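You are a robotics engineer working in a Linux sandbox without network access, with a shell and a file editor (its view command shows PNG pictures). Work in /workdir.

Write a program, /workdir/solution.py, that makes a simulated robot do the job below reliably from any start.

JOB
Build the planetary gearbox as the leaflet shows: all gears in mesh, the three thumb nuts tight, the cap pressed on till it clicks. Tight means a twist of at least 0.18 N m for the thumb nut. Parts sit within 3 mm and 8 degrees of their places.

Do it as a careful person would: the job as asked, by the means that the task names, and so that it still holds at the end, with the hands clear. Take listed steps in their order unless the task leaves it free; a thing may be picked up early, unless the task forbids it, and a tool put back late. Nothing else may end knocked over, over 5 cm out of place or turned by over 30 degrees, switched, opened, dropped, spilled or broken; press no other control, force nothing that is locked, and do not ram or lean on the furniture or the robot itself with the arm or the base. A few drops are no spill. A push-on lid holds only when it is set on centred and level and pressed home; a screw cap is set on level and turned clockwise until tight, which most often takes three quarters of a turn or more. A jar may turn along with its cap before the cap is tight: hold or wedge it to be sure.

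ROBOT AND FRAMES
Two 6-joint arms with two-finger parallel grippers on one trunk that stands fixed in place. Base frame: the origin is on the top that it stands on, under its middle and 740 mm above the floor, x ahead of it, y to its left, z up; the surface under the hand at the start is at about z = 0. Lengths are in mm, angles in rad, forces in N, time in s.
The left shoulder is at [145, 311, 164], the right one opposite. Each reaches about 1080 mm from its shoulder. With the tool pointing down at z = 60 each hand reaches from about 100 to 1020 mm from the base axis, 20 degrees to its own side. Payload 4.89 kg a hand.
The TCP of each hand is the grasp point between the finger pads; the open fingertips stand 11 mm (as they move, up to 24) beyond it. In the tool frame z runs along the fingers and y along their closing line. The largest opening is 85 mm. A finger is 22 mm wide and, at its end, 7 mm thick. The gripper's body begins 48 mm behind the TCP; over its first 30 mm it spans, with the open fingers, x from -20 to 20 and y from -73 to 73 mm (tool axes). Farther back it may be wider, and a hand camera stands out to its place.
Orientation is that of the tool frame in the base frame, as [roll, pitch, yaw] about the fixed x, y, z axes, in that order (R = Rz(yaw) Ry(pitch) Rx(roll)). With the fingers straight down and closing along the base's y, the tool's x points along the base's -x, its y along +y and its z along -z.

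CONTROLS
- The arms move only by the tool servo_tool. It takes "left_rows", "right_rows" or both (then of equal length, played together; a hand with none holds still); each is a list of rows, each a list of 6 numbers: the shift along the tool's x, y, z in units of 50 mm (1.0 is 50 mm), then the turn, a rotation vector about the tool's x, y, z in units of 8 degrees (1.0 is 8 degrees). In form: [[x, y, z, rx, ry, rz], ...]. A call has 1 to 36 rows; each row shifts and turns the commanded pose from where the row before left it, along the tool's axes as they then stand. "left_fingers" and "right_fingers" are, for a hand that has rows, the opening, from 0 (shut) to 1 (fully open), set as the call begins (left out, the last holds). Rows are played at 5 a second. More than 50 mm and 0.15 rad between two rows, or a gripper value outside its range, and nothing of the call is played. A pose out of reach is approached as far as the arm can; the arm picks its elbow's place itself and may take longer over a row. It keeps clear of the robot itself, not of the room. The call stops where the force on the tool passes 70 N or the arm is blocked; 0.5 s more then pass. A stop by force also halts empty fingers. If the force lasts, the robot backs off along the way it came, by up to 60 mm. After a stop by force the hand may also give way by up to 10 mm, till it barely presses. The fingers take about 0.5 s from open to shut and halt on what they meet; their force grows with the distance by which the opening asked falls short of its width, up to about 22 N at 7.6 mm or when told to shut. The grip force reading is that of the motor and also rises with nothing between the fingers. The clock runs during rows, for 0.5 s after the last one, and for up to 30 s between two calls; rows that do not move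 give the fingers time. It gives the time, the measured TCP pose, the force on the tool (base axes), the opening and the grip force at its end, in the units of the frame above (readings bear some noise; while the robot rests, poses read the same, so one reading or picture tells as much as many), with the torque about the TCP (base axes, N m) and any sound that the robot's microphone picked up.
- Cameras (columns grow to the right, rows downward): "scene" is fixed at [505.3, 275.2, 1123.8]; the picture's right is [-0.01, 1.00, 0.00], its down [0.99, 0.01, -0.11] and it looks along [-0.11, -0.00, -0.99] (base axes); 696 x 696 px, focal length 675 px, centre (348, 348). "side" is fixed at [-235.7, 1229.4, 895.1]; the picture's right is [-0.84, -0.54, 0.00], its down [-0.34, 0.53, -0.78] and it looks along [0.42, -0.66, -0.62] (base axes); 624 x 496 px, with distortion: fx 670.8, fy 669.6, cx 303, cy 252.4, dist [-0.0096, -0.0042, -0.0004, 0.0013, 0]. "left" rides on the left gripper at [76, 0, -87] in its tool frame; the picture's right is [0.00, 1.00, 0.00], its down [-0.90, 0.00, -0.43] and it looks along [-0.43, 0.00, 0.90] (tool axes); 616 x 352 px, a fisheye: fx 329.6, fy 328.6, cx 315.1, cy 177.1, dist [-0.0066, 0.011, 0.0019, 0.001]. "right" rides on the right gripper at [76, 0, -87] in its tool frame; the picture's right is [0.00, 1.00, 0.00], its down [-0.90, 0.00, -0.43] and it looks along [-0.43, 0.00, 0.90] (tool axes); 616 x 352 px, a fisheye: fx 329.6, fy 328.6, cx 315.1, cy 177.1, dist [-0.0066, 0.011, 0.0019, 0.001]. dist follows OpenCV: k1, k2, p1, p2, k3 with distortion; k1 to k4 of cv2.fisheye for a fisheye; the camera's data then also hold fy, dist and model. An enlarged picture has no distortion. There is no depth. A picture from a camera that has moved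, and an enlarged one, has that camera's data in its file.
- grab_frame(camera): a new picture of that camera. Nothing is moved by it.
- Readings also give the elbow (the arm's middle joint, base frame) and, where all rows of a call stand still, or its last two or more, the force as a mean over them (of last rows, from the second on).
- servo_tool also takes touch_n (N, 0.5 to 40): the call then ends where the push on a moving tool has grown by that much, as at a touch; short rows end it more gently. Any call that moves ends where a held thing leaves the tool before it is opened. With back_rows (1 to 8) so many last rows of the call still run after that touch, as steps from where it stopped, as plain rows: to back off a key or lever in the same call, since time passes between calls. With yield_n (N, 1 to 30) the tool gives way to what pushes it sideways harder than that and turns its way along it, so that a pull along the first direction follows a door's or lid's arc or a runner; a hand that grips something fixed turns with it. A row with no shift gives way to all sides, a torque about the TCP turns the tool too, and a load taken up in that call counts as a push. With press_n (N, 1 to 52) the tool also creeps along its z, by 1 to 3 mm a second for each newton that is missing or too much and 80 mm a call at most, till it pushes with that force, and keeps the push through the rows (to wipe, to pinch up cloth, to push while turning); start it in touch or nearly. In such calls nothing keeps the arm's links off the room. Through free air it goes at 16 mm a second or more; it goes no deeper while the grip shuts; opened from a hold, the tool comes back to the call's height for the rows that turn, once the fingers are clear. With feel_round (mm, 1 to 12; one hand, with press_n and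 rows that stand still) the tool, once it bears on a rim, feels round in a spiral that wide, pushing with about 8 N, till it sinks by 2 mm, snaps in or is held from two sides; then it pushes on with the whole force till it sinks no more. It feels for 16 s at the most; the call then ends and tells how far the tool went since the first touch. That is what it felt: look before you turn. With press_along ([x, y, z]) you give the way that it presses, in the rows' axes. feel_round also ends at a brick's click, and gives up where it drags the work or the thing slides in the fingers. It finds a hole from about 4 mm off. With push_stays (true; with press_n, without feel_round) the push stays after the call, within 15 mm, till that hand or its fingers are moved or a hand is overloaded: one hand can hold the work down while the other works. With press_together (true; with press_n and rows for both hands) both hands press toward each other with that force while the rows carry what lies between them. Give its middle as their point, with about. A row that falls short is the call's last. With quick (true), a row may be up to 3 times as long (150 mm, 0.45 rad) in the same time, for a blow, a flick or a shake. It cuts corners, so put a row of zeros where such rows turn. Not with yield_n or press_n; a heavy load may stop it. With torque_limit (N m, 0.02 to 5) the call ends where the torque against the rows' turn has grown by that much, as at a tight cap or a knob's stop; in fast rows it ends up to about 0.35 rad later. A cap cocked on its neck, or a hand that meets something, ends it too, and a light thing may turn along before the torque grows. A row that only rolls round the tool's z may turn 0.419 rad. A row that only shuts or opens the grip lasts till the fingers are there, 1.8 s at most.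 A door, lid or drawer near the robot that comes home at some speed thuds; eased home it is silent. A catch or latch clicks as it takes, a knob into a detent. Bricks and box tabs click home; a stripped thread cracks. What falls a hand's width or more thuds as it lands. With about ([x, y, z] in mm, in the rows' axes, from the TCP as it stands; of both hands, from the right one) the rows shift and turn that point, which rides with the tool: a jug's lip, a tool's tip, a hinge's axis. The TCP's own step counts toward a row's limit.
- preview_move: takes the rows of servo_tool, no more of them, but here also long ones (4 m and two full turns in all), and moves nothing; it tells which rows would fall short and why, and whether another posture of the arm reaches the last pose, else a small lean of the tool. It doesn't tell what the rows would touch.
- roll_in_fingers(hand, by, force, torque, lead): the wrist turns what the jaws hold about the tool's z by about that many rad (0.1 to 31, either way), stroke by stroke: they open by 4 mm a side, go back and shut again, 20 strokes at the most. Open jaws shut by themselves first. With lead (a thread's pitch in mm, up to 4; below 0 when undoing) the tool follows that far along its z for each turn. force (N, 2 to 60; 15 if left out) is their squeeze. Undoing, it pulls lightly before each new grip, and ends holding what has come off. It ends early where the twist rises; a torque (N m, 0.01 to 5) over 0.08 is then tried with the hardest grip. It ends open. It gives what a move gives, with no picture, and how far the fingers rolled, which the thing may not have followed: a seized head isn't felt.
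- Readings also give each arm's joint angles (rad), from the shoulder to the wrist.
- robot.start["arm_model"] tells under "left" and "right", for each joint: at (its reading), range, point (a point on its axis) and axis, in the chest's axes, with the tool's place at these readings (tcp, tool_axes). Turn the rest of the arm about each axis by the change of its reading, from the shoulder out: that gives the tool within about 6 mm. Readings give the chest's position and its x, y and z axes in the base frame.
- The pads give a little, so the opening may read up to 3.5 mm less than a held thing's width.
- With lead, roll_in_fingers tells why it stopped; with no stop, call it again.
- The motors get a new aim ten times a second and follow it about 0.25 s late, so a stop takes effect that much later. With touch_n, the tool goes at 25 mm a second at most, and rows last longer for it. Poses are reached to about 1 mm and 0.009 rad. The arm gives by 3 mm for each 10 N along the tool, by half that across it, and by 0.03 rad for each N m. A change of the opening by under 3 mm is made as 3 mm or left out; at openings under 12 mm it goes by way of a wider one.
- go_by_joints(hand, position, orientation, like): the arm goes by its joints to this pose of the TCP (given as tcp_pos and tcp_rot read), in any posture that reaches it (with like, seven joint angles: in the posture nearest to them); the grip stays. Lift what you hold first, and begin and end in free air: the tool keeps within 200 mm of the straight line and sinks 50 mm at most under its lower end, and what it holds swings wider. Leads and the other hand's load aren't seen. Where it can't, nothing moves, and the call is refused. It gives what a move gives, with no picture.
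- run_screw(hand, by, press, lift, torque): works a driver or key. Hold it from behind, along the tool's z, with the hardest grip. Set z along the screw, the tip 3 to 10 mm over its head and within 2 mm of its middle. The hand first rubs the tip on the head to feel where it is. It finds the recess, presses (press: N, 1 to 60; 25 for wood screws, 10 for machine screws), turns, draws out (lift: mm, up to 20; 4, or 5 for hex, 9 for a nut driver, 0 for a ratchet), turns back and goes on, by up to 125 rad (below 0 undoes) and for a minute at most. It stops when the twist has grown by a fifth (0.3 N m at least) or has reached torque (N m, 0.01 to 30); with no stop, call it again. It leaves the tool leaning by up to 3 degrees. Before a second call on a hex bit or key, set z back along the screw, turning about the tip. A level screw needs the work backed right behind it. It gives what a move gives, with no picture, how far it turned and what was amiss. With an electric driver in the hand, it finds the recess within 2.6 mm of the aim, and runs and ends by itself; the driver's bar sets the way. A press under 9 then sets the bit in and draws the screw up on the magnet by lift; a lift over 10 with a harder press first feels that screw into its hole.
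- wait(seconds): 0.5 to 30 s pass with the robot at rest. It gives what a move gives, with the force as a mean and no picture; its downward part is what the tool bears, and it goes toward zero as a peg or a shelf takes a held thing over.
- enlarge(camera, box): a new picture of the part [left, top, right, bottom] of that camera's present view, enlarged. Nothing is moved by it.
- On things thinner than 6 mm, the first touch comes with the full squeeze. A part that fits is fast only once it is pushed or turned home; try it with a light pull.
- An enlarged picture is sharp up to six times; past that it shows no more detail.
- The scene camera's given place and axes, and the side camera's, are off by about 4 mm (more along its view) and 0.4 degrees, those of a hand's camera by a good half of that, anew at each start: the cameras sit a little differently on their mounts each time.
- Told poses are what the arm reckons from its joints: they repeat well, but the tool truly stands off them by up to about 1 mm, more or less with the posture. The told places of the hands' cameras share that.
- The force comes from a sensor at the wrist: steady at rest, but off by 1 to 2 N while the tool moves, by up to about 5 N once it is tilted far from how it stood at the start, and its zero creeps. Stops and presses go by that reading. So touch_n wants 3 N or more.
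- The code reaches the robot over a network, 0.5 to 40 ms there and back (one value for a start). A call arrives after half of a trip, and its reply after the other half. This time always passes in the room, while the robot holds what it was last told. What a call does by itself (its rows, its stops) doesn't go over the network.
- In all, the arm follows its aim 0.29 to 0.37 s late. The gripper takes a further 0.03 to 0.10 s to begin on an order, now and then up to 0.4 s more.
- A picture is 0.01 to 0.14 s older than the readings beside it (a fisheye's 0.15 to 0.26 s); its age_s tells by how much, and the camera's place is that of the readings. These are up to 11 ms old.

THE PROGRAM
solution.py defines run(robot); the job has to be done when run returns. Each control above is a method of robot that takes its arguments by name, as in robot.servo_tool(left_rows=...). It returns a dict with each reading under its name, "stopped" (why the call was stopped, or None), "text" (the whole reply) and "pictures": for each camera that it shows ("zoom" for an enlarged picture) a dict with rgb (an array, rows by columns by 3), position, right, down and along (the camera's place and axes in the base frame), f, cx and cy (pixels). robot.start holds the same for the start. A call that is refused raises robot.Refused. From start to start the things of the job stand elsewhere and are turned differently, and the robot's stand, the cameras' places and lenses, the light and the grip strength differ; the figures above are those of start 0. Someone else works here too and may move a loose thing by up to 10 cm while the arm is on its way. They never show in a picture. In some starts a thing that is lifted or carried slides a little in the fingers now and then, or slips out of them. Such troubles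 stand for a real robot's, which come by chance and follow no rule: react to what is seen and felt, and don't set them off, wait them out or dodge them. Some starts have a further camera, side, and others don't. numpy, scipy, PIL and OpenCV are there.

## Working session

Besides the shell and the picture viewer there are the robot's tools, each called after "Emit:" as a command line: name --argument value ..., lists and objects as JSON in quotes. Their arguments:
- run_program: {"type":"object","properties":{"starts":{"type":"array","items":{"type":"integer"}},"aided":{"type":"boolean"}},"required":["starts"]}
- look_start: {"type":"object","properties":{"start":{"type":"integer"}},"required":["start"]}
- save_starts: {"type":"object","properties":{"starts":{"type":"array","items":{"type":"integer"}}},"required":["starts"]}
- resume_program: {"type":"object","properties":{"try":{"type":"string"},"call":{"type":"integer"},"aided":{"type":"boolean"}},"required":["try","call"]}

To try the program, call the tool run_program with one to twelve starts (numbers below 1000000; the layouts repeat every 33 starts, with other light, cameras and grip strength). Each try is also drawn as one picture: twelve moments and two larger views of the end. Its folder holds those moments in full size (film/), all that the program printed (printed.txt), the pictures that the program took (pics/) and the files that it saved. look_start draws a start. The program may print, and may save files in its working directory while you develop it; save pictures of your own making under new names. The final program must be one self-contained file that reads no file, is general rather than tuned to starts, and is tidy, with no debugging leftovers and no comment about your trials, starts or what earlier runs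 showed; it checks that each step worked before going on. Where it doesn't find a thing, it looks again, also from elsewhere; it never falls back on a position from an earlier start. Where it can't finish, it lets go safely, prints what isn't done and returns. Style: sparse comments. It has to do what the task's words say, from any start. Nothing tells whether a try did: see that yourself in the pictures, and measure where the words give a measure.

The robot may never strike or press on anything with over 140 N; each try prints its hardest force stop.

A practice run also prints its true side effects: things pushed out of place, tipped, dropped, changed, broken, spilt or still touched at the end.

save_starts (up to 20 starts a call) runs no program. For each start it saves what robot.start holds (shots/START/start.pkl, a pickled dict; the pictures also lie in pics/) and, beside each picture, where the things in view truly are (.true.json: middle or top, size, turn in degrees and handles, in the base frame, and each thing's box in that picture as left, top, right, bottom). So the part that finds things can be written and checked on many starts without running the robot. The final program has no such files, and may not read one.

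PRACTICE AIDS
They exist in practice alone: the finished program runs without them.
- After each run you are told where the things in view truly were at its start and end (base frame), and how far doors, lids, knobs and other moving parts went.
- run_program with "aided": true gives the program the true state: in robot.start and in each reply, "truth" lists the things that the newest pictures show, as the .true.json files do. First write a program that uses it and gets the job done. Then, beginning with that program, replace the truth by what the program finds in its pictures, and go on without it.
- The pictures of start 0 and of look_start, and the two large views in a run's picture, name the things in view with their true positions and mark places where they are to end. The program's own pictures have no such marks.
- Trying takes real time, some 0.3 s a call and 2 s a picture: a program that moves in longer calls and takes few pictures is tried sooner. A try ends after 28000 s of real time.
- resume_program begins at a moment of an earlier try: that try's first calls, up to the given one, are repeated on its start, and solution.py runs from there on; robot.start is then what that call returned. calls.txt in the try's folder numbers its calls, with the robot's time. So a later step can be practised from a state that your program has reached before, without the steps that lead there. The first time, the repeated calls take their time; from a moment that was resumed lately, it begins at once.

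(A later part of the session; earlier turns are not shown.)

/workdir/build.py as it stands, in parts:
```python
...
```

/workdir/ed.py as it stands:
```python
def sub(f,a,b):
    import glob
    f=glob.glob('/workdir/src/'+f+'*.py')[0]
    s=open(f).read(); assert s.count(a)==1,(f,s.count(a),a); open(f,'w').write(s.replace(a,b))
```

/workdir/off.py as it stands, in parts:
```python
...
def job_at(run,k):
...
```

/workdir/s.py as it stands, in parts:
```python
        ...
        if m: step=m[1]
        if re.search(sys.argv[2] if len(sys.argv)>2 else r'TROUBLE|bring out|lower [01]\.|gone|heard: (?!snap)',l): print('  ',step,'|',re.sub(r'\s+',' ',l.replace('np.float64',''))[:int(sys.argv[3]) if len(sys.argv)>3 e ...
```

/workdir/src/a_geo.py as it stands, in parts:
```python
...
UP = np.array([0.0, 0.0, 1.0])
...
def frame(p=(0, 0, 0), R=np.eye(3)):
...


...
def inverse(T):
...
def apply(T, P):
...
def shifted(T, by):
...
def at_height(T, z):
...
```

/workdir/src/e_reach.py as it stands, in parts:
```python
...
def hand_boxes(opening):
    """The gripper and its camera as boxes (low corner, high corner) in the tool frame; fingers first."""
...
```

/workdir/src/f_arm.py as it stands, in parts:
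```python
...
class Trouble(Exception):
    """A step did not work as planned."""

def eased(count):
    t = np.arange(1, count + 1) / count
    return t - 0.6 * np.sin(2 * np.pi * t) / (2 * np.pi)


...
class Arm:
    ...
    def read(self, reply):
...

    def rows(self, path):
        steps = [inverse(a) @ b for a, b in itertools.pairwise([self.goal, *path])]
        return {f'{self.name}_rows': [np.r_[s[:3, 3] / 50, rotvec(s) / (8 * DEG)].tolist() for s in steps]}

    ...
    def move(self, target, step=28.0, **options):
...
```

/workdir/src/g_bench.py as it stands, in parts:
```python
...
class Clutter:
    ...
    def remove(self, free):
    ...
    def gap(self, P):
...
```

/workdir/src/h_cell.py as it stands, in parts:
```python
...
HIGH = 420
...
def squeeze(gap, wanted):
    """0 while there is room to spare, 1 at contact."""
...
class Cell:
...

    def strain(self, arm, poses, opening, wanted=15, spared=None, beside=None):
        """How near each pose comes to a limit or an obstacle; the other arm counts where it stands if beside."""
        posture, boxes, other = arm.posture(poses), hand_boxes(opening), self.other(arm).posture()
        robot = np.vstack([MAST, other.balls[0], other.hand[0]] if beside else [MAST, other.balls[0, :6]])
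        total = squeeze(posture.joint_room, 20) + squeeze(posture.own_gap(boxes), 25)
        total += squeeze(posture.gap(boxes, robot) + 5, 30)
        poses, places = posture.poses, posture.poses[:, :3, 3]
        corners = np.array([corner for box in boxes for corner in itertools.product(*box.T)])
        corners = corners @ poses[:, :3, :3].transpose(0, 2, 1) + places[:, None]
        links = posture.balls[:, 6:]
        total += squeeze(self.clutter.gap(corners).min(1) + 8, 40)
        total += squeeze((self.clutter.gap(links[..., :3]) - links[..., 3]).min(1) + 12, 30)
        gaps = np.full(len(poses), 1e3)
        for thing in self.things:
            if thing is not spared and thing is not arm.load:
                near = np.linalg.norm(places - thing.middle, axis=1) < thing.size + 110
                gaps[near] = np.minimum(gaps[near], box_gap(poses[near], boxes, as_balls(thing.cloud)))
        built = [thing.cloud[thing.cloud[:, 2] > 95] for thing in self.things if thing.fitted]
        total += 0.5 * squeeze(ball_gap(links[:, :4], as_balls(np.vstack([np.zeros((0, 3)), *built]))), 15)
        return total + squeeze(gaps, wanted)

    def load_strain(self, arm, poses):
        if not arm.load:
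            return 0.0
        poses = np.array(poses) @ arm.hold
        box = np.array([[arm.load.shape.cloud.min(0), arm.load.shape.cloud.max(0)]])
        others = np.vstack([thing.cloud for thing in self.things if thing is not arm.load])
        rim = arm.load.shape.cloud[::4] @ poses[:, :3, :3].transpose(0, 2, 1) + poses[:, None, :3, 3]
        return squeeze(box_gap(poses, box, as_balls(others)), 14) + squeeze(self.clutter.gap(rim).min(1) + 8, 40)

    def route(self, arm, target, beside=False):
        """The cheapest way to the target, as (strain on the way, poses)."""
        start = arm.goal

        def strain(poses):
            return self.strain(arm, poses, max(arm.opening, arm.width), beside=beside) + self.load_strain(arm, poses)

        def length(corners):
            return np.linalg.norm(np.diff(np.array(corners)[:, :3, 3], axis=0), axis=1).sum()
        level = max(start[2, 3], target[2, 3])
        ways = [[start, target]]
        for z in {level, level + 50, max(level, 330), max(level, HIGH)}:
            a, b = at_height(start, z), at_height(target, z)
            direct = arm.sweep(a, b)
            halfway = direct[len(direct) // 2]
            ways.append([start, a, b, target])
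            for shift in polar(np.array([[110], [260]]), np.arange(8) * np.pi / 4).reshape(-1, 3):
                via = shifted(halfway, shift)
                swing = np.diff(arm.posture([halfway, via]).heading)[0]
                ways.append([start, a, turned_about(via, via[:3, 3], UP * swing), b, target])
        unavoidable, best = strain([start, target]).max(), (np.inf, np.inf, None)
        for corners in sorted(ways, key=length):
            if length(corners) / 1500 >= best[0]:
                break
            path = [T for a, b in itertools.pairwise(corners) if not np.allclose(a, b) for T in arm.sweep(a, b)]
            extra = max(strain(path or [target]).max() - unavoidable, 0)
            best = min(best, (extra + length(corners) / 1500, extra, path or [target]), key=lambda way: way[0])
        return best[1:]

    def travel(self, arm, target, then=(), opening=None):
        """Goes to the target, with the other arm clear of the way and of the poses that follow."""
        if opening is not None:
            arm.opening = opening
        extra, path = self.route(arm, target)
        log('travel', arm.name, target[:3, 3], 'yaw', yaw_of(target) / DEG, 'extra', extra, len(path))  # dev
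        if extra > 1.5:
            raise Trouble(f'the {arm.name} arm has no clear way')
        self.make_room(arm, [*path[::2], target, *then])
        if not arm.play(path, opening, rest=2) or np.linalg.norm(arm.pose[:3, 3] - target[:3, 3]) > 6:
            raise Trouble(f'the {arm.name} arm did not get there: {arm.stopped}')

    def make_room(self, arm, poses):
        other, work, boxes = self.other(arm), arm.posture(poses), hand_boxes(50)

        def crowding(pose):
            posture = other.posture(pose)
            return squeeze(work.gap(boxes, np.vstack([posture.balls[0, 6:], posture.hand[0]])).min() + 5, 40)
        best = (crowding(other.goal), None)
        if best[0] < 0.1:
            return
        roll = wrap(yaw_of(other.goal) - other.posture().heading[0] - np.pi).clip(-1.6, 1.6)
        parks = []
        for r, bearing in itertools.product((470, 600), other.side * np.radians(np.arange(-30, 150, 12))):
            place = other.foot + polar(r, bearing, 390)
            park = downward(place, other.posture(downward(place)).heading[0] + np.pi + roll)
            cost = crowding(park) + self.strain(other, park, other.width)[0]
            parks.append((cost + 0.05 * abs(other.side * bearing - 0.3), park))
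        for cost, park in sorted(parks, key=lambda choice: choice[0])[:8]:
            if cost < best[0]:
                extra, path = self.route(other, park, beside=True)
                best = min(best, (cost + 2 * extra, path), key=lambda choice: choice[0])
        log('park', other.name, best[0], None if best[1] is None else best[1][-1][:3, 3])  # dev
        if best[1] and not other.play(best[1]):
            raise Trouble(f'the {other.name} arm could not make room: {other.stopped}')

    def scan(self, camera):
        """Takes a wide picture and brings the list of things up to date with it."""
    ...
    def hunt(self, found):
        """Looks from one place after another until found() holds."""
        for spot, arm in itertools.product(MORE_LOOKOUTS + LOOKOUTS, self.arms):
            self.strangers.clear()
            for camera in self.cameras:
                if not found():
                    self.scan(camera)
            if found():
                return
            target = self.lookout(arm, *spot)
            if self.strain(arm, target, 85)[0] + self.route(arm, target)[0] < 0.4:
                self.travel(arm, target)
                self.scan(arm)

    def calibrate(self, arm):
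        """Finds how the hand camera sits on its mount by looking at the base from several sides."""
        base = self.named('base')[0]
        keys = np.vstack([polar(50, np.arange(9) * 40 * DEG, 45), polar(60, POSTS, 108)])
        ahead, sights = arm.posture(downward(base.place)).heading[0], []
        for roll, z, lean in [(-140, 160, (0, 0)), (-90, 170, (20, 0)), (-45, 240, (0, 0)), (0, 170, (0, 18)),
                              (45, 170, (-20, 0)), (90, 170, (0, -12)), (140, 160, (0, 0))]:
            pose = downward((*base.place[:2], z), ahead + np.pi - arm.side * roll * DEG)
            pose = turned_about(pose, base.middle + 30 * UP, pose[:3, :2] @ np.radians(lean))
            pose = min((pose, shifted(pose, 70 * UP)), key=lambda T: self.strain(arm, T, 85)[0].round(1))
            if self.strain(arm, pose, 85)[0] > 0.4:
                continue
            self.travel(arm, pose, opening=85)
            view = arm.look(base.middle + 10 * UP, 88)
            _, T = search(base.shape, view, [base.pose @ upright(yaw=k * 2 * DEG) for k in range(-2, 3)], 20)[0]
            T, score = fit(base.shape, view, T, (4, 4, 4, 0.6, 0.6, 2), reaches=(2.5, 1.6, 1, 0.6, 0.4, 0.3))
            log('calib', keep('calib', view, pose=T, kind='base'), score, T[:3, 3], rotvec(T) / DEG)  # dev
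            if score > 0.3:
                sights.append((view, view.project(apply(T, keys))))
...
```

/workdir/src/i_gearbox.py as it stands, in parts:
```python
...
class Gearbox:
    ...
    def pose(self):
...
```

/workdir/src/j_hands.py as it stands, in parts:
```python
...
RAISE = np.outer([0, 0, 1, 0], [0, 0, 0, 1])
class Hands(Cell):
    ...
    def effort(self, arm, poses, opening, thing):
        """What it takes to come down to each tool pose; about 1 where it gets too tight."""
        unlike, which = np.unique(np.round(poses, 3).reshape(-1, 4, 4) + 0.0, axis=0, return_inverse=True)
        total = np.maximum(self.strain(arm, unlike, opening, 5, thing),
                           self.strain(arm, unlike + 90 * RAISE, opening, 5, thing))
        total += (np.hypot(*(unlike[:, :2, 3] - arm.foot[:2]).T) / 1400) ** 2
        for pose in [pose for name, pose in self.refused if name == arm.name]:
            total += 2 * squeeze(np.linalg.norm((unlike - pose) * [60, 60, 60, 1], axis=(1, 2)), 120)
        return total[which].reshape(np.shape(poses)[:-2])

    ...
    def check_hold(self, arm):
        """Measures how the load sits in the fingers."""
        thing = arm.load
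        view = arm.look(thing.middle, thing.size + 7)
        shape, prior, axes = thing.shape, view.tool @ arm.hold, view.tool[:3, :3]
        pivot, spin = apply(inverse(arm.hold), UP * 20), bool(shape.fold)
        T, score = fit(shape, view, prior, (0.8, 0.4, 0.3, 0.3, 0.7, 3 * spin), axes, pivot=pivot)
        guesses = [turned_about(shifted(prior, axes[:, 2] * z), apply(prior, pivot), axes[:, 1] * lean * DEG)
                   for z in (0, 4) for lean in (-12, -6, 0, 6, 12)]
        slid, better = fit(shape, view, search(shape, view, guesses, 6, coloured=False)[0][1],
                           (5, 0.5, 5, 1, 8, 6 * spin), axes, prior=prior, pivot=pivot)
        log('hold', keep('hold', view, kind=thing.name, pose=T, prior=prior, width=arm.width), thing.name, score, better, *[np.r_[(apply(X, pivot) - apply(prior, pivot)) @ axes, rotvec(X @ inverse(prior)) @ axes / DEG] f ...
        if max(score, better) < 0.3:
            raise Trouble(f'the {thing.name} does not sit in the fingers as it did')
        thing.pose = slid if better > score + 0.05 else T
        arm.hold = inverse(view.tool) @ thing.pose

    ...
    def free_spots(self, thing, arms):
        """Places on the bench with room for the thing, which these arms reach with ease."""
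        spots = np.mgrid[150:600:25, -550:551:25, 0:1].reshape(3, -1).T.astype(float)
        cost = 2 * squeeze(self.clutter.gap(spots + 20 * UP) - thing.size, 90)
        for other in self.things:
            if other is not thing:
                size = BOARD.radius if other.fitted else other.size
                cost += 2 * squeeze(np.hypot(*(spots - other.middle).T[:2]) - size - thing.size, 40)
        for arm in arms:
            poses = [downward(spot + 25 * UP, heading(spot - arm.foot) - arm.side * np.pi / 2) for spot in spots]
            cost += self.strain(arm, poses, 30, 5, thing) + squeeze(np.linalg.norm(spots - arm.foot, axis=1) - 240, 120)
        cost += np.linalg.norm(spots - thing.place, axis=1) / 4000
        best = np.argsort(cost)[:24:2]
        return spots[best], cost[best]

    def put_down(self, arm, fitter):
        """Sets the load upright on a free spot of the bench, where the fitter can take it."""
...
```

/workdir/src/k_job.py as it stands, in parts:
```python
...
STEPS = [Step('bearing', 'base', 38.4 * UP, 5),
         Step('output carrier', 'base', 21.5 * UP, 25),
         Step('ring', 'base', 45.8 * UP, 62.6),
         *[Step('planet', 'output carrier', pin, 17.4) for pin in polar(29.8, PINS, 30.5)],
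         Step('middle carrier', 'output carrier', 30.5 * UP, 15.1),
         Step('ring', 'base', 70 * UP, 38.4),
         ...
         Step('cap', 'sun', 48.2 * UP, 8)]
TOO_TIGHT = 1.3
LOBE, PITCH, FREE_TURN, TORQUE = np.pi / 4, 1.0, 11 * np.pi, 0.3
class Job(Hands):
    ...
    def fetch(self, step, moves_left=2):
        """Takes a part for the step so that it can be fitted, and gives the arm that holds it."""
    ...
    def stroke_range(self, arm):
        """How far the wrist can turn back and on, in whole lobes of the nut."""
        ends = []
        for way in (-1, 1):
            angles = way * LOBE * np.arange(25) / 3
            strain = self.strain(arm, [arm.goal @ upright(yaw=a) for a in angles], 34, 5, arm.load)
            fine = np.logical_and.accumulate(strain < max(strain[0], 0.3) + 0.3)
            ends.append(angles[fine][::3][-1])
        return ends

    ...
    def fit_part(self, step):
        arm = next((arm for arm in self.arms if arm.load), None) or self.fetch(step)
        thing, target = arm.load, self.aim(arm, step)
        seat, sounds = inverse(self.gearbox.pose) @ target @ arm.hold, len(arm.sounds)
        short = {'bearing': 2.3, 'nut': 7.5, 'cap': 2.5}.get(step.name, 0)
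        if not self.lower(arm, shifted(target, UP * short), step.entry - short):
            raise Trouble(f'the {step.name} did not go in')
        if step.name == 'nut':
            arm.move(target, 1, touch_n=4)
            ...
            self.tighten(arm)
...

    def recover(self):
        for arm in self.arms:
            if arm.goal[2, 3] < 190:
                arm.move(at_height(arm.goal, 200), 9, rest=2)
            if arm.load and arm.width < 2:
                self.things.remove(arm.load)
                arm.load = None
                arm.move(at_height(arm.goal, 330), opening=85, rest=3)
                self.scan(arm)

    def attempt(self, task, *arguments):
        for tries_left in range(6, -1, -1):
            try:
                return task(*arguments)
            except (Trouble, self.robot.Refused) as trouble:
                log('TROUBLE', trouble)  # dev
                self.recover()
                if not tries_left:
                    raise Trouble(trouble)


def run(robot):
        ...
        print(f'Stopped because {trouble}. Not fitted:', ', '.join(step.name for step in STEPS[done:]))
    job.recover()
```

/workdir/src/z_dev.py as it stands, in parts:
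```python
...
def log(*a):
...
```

View /workdir/view/m.png

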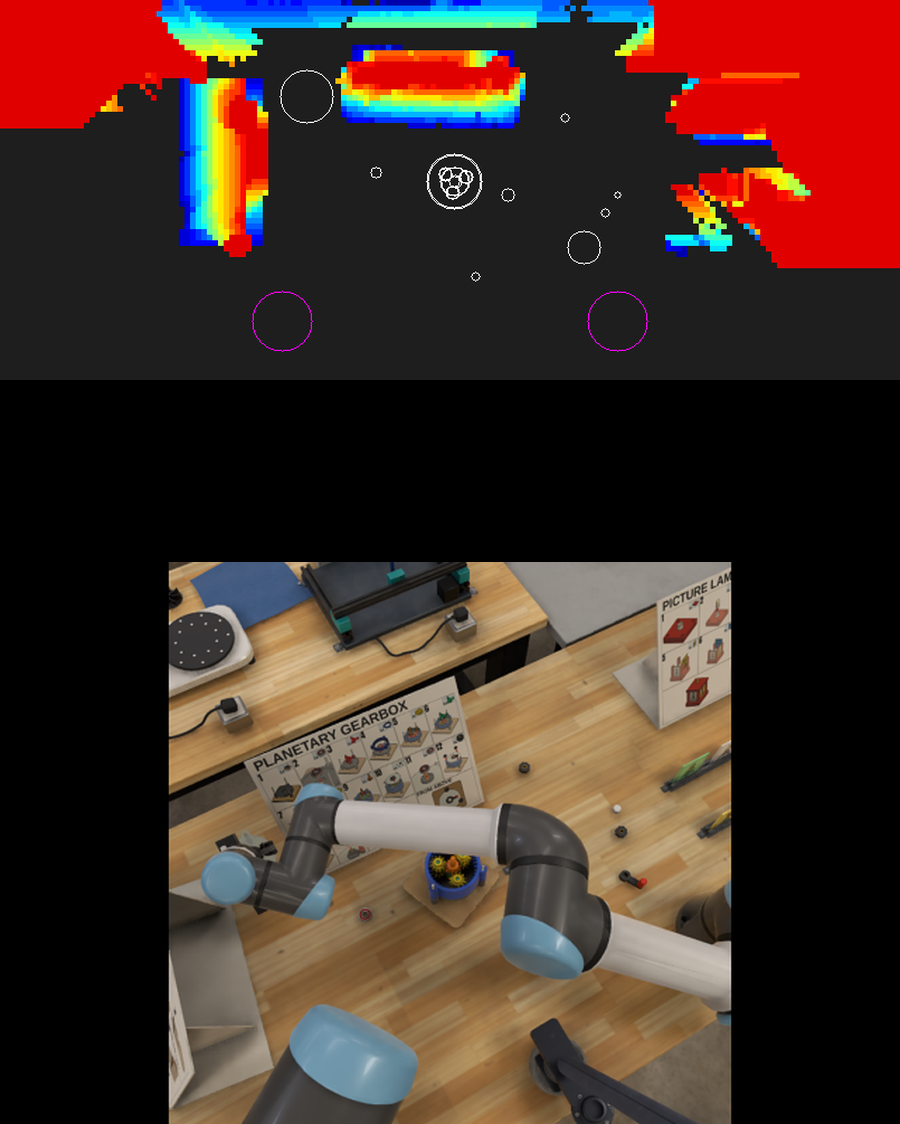

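```bash
cd /workdir && cat > t.py <<'E'
from ed import sub
sub('h_','''    def strain(self, arm, poses, opening, wanted=15, spared=None, beside=None):
        """How near each pose comes to a limit or an obstacle; the other arm counts where it stands if beside."""
        posture, boxes, other = arm.posture(poses), hand_boxes(opening), self.other(arm).posture()
''','''    def strain(self, arm, poses, boxes, wanted=15, spared=None, beside=None):
        """How near each pose comes to a limit or an obstacle; the other arm counts where it stands if beside."""
        posture, other = arm.posture(poses), self.other(arm).posture()
''')
sub('h_','''        total += squeeze(self.clutter.gap(corners).min(1) + 8, 40)
''','''        total += squeeze(self.clutter.gap(corners).min(1) + 8, 40) + squeeze(corners[..., 2].min(1), 1)
''')
sub('h_','''thing.size + 110''','''thing.size + 140''')
s=open('src/h_cell.py').read()
a=s.index('    def load_strain'); b=s.index('    def route')
open('src/h_cell.py','w').write(s[:a]+s[b:])
sub('h_','''        start = arm.goal

        def strain(poses):
            return self.strain(arm, poses, max(arm.opening, arm.width), beside=beside) + self.load_strain(arm, poses)

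        def length''','''        start, boxes = arm.goal, arm.boxes()
        at_ends = self.strain(arm, [start, target], boxes, beside=beside)

        def avoidable(path):
            far = np.linalg.norm(np.array(path)[:, None, :3, 3] - [start[:3, 3], target[:3, 3]], axis=2)
            unavoidable = (at_ends * np.clip(1.4 - far / 250, 0, 1)).max(1)
            return (self.strain(arm, path, boxes, beside=beside) - unavoidable).max().clip(0)

        def length''')
sub('h_','''        unavoidable, best = strain([start, target]).max(), (np.inf, np.inf, None)
''','''        best = (np.inf, np.inf, None)
''')
sub('h_','''max(strain(path or [target]).max() - unavoidable, 0)''','''avoidable(path or [target])''')
sub('h_','extra > 1.5','extra > 0.5')
sub('h_','arm.posture(poses), hand_boxes(50)','arm.posture(poses), arm.boxes()')
sub('h_','self.strain(other, park, other.width)','self.strain(other, park, other.boxes())')
sub('h_','self.strain(arm, target, 85)','self.strain(arm, target, arm.boxes())')
sub('h_','self.strain(arm, T, 85)','self.strain(arm, T, arm.boxes())')
sub('h_','self.strain(arm, pose, 85)','self.strain(arm, pose, arm.boxes())')
sub('f_','''    def rows(self, path):''','''    def boxes(self):
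        """The room that the hand and its load take, in the tool frame."""
        boxes = hand_boxes(max(self.opening, self.width))
        if self.load:
            cloud = apply(self.hold, self.load.shape.cloud)
            boxes = np.vstack([boxes, [[cloud.min(0), cloud.max(0)]]])
        return boxes

    def rows(self, path):''')
sub('j_','''        total = np.maximum(self.strain(arm, unlike, opening, 5, thing),
                           self.strain(arm, unlike + 90 * RAISE, opening, 5, thing))
''','''        total = np.maximum(*(self.strain(arm, unlike + z * RAISE, hand_boxes(opening), 5, thing) for z in (0, 90)))
''')
sub('j_','self.strain(arm, poses, 30, 5, thing) + squeeze(np.linalg.norm(spots - arm.foot, axis=1) - 240, 120)','''self.strain(arm, poses, hand_boxes(30), 5, thing)
            cost += squeeze(np.linalg.norm(spots - arm.foot, axis=1) - 240, 120)''')
sub('k_','for a in angles], 34, 5, arm.load)','for a in angles], hand_boxes(34), 5)')
sub('k_','TOO_TIGHT = 1.3','TOO_TIGHT = 1.0')
sub('k_',"{'bearing': 2.3, 'nut': 7.5, 'cap': 2.5}","{'bearing': 2.9, 'planet': 2, 'nut': 7.5, 'cap': 2.5}")
sub('f_','''def eased(count):''','''class BadHold(Trouble):
    """The load has to be put down and taken anew."""


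def eased(count):''')
sub('j_',"raise Trouble(f'the {thing.name} does not sit","raise BadHold(f'the {thing.name} does not sit")
sub('j_',"if max(score, better) < 0.3:","if max(score, better) < 0.3 or arm.width < arm.gripped - 3.8:")
sub('k_','''    def recover(self):
        for arm in self.arms:
            if arm.goal[2, 3] < 190:
                arm.move(at_height(arm.goal, 200), 9, rest=2)
            if arm.load and arm.width < 2:
                self.things.remove(arm.load)
                arm.load = None
                arm.move(at_height(arm.goal, 330), opening=85, rest=3)
                self.scan(arm)

    def attempt(self, task, *arguments):
        for tries_left in range(6, -1, -1):
            try:
                return task(*arguments)
            except (Trouble, self.robot.Refused) as trouble:
                log('TROUBLE', trouble)  # dev
                self.recover()
                if not tries_left:
                    raise Trouble(trouble)
''','''    def recover(self, unload):
        for arm in self.arms:
            if arm.goal[2, 3] < 190:
                arm.move(at_height(arm.goal, 200), 9, rest=2)
            if arm.load and arm.width < 2:
                self.things.remove(arm.load)
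                arm.load = None
                arm.move(at_height(arm.goal, 330), opening=85, rest=3)
                self.scan(arm)
            if arm.load and unload:
                self.put_down(arm, arm)

    def attempt(self, task, *arguments):
        troubles = []
        while len(troubles) < 10:
            try:
                if troubles:
                    self.recover(isinstance(troubles[-1], BadHold) or len(troubles) % 3 == 2)
                return task(*arguments)
            except (Trouble, self.robot.Refused) as trouble:
                log('TROUBLE', trouble)  # dev
                troubles.append(trouble)
                if 'was found' in str(trouble): break  # dev
        raise Trouble(troubles[-1])
''')
sub('k_','    job.recover()','    job.recover(True)')
E
python3 t.py; cat > t.py <<'E'
from off import *
import time
def test(run,k):
    j=job_at(run,k); step=STEPS[k]
    def pick(arm,thing,grip,tool):
        T=thing.pose@tool; 
        arm.opening=grip.width+13
        e,p=j.route(arm,shifted(T,70*UP)); print('   pick route',round(e,2),len(p))
        arm.load,arm.hold,arm.gripped,arm.width,arm.opening=thing,inverse(tool),grip.width,grip.width,0; arm.goal=arm.pose=shifted(T,75*UP); thing.pose=arm.pose@arm.hold
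    def approach(arm,pose,by,opening=None):
        e,p=j.route(arm,shifted(pose,by*UP)); print('   route',round(e,2),len(p)); arm.goal=arm.pose=pose
    j.pick=pick; j.approach=approach
    for a in j.arms:
        def play(path,opening=None,rest=0,a=a,**k): a.goal=a.pose=path[-1]; return True
        a.play=play
    t=time.time(); print(run,k); j.fetch(step); print('  ',round(time.time()-t,1),'s')
for r,k in (('016_start3',12),('016_start10',0),('016_start2',0),('016_start7',12),('016_start11',10),('016_start9',0)): test(r,k)
E
python3 t.py | sed 's/np.float64//g'
```

```text
016_start3 12
    0 fetch lid left [625.07 360.12  -1.2 ] cost 5.78 unavoidable 0.15 [(5.78), (17.57)]
    0 bring out lid left 0.69 [12.42 46.36 -0.  ]
   pick route 1.3 13
    1 put down lid 0.33 [157.98  82.98  30.06]
   route 0.16 22
    2 fetch lid left [150.   75.   -0.8] cost 0.07 unavoidable 0.15 [(0.07), (0.13)]
   pick route 0.0 35
   2.2 s
016_start10 0
    2 fetch bearing right [178.86 445.17  -1.61] cost 2.43 unavoidable 0.16 [(6.26), (55.59), (193.8), (2.43)]
    3 bring out bearing left 0.43 [ 0. 48. -0.]
   pick route 0.05 15
    3 put down bearing 0.22 [160.26  80.92  26.57]
   route 0.13 14
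    4 fetch bearing left [150.   75.   -0.8] cost 0.06 unavoidable 0.16 [(6.26), (0.06), (193.8), (0.39)]
   pick route 0.0 38
   1.9 s
016_start2 0
    4 fetch bearing left [455.68 484.56  -0.97] cost 2.59 unavoidable 0.22 [(2.59), (16.0), (31.85), (51.1)]
    5 bring out bearing left 0.27 [30.91 -8.28  0.  ]
   pick route 0.25 38
    6 put down bearing 0.2 [469.76 419.76  28.39]
   route 0.0 6
    6 fetch bearing left [475.  425.   -0.8] cost 0.09 unavoidable 0.22 [(0.09), (16.0), (10.11), (51.1)]
   pick route 0.0 6
   1.9 s
016_start7 12
    6 fetch lid left [580.42 346.69   0.68] cost 5.3 unavoidable 0.13 [(5.3), (6.23)]
    6 bring out lid left 0.33 [ 16.   -27.71   0.  ]
   pick route 0.0 37
    7 put down lid 0.31 [346.5  293.93  31.75]
   route 0.0 8
    7 fetch lid left [350.  300.   -0.8] cost 0.05 unavoidable 0.13 [(0.05), (0.32)]
   pick route 0.0 42
   1.1 s
016_start11 10
    7 fetch planet left [ 151.34 -531.31    0.02] cost 19.84 unavoidable 0.4 [(19.84), (27.22)]
    8 bring out planet right 0.2 [16.   27.71 -0.  ]
   pick route 0.08 52
    8 put down planet 0.21 [ 421.43 -443.81   26.68]
   route 0.0 32
    9 fetch planet right [ 425.  -450.    -0.8] cost 0.07 unavoidable 0.4 [(11.4), (0.07)]
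   pick route 0.0 11
   1.7 s
016_start9 0
    9 fetch bearing left [385.51 562.96  -1.84] cost 2.09 unavoidable 0.18 [(2.09), (5.7), (62.66), (81.84)]
   10 bring out bearing left 0.3 [32. -0.  0.]
   pick route 0.6 39
   11 put down bearing 0.24 [492.6  475.    28.39]
   route 0.0 18
   11 fetch bearing left [500.  475.   -0.8] cost 0.1 unavoidable 0.18 [(0.1), (5.7), (34.93), (81.84)]
   pick route 0.0 19
   2.5 s
```

```bash
cd /workdir && cp t.py t_fetch.py && cat > t.py <<'E'
from ed import sub
sub('g_','(4, 4, 2, 0.3, 0.3, 5 * bool(period))','(4, 4, 0.1, 0.1, 0.1, 5 * bool(period))')
sub('j_','thing.size, 90)','thing.size, 160)')
sub('h_','''        level = max(start[2, 3], target[2, 3])
        ways = [[start, target]]
        for z in {level, level + 50, max(level, 330), max(level, HIGH)}:
            a, b = at_height(start, z), at_height(target, z)
''','''        level, leaning = max(start[2, 3], target[2, 3]), max(start[2, 2], target[2, 2]) > -0.98
        ways = [[start, target]]
        for z, backward in itertools.product({level, level + 50, max(level, 330), max(level, HIGH)}, {False, leaning}):
            a, b = (at_height(shifted(T, backward * (T[2, 3] - z) * T[:3, 2]), z) for T in (start, target))
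''')
E
python3 t.py; python3 t_fetch.py | sed 's/np.float64//g' | grep -v fetch; python3 build.py
```

```text
016_start3 12
    0 bring out lid left 0.69 [12.42 46.36 -0.  ]
   pick route 1.3 13
    2 put down lid 0.33 [164.1   77.92  30.06]
   route 0.22 53
   pick route 0.0 41
   4.4 s
016_start10 0
    5 bring out bearing left 0.43 [ 0. 48. -0.]
   pick route 0.05 15
    6 put down bearing 0.22 [160.26  80.92  26.57]
   route 0.0 18
   pick route 0.0 38
   2.0 s
016_start2 0
    7 bring out bearing left 0.27 [30.91 -8.28  0.  ]
   pick route 0.0 39
    8 put down bearing 0.3 [444.76 419.76  28.39]
   route 0.0 6
   pick route 0.0 7
   1.8 s
016_start7 12
    9 bring out lid left 0.33 [ 16.   -27.71   0.  ]
   pick route 0.0 37
    9 put down lid 0.52 [321.5  268.93  31.75]
   route 0.0 9
   pick route 0.0 42
   1.2 s
016_start11 10
   10 bring out planet right 0.2 [16.   27.71 -0.  ]
   pick route 0.0 53
   11 put down planet 0.25 [ 400.   -417.85   26.68]
   route 0.0 26
   pick route 0.0 11
   1.5 s
016_start9 0
   12 bring out bearing left 0.3 [32. -0.  0.]
   pick route 0.0 42
   12 put down bearing 0.27 [425.   307.4   28.39]
   route 0.0 37
   pick route 0.0 19
   1.6 s
1699 lines
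```

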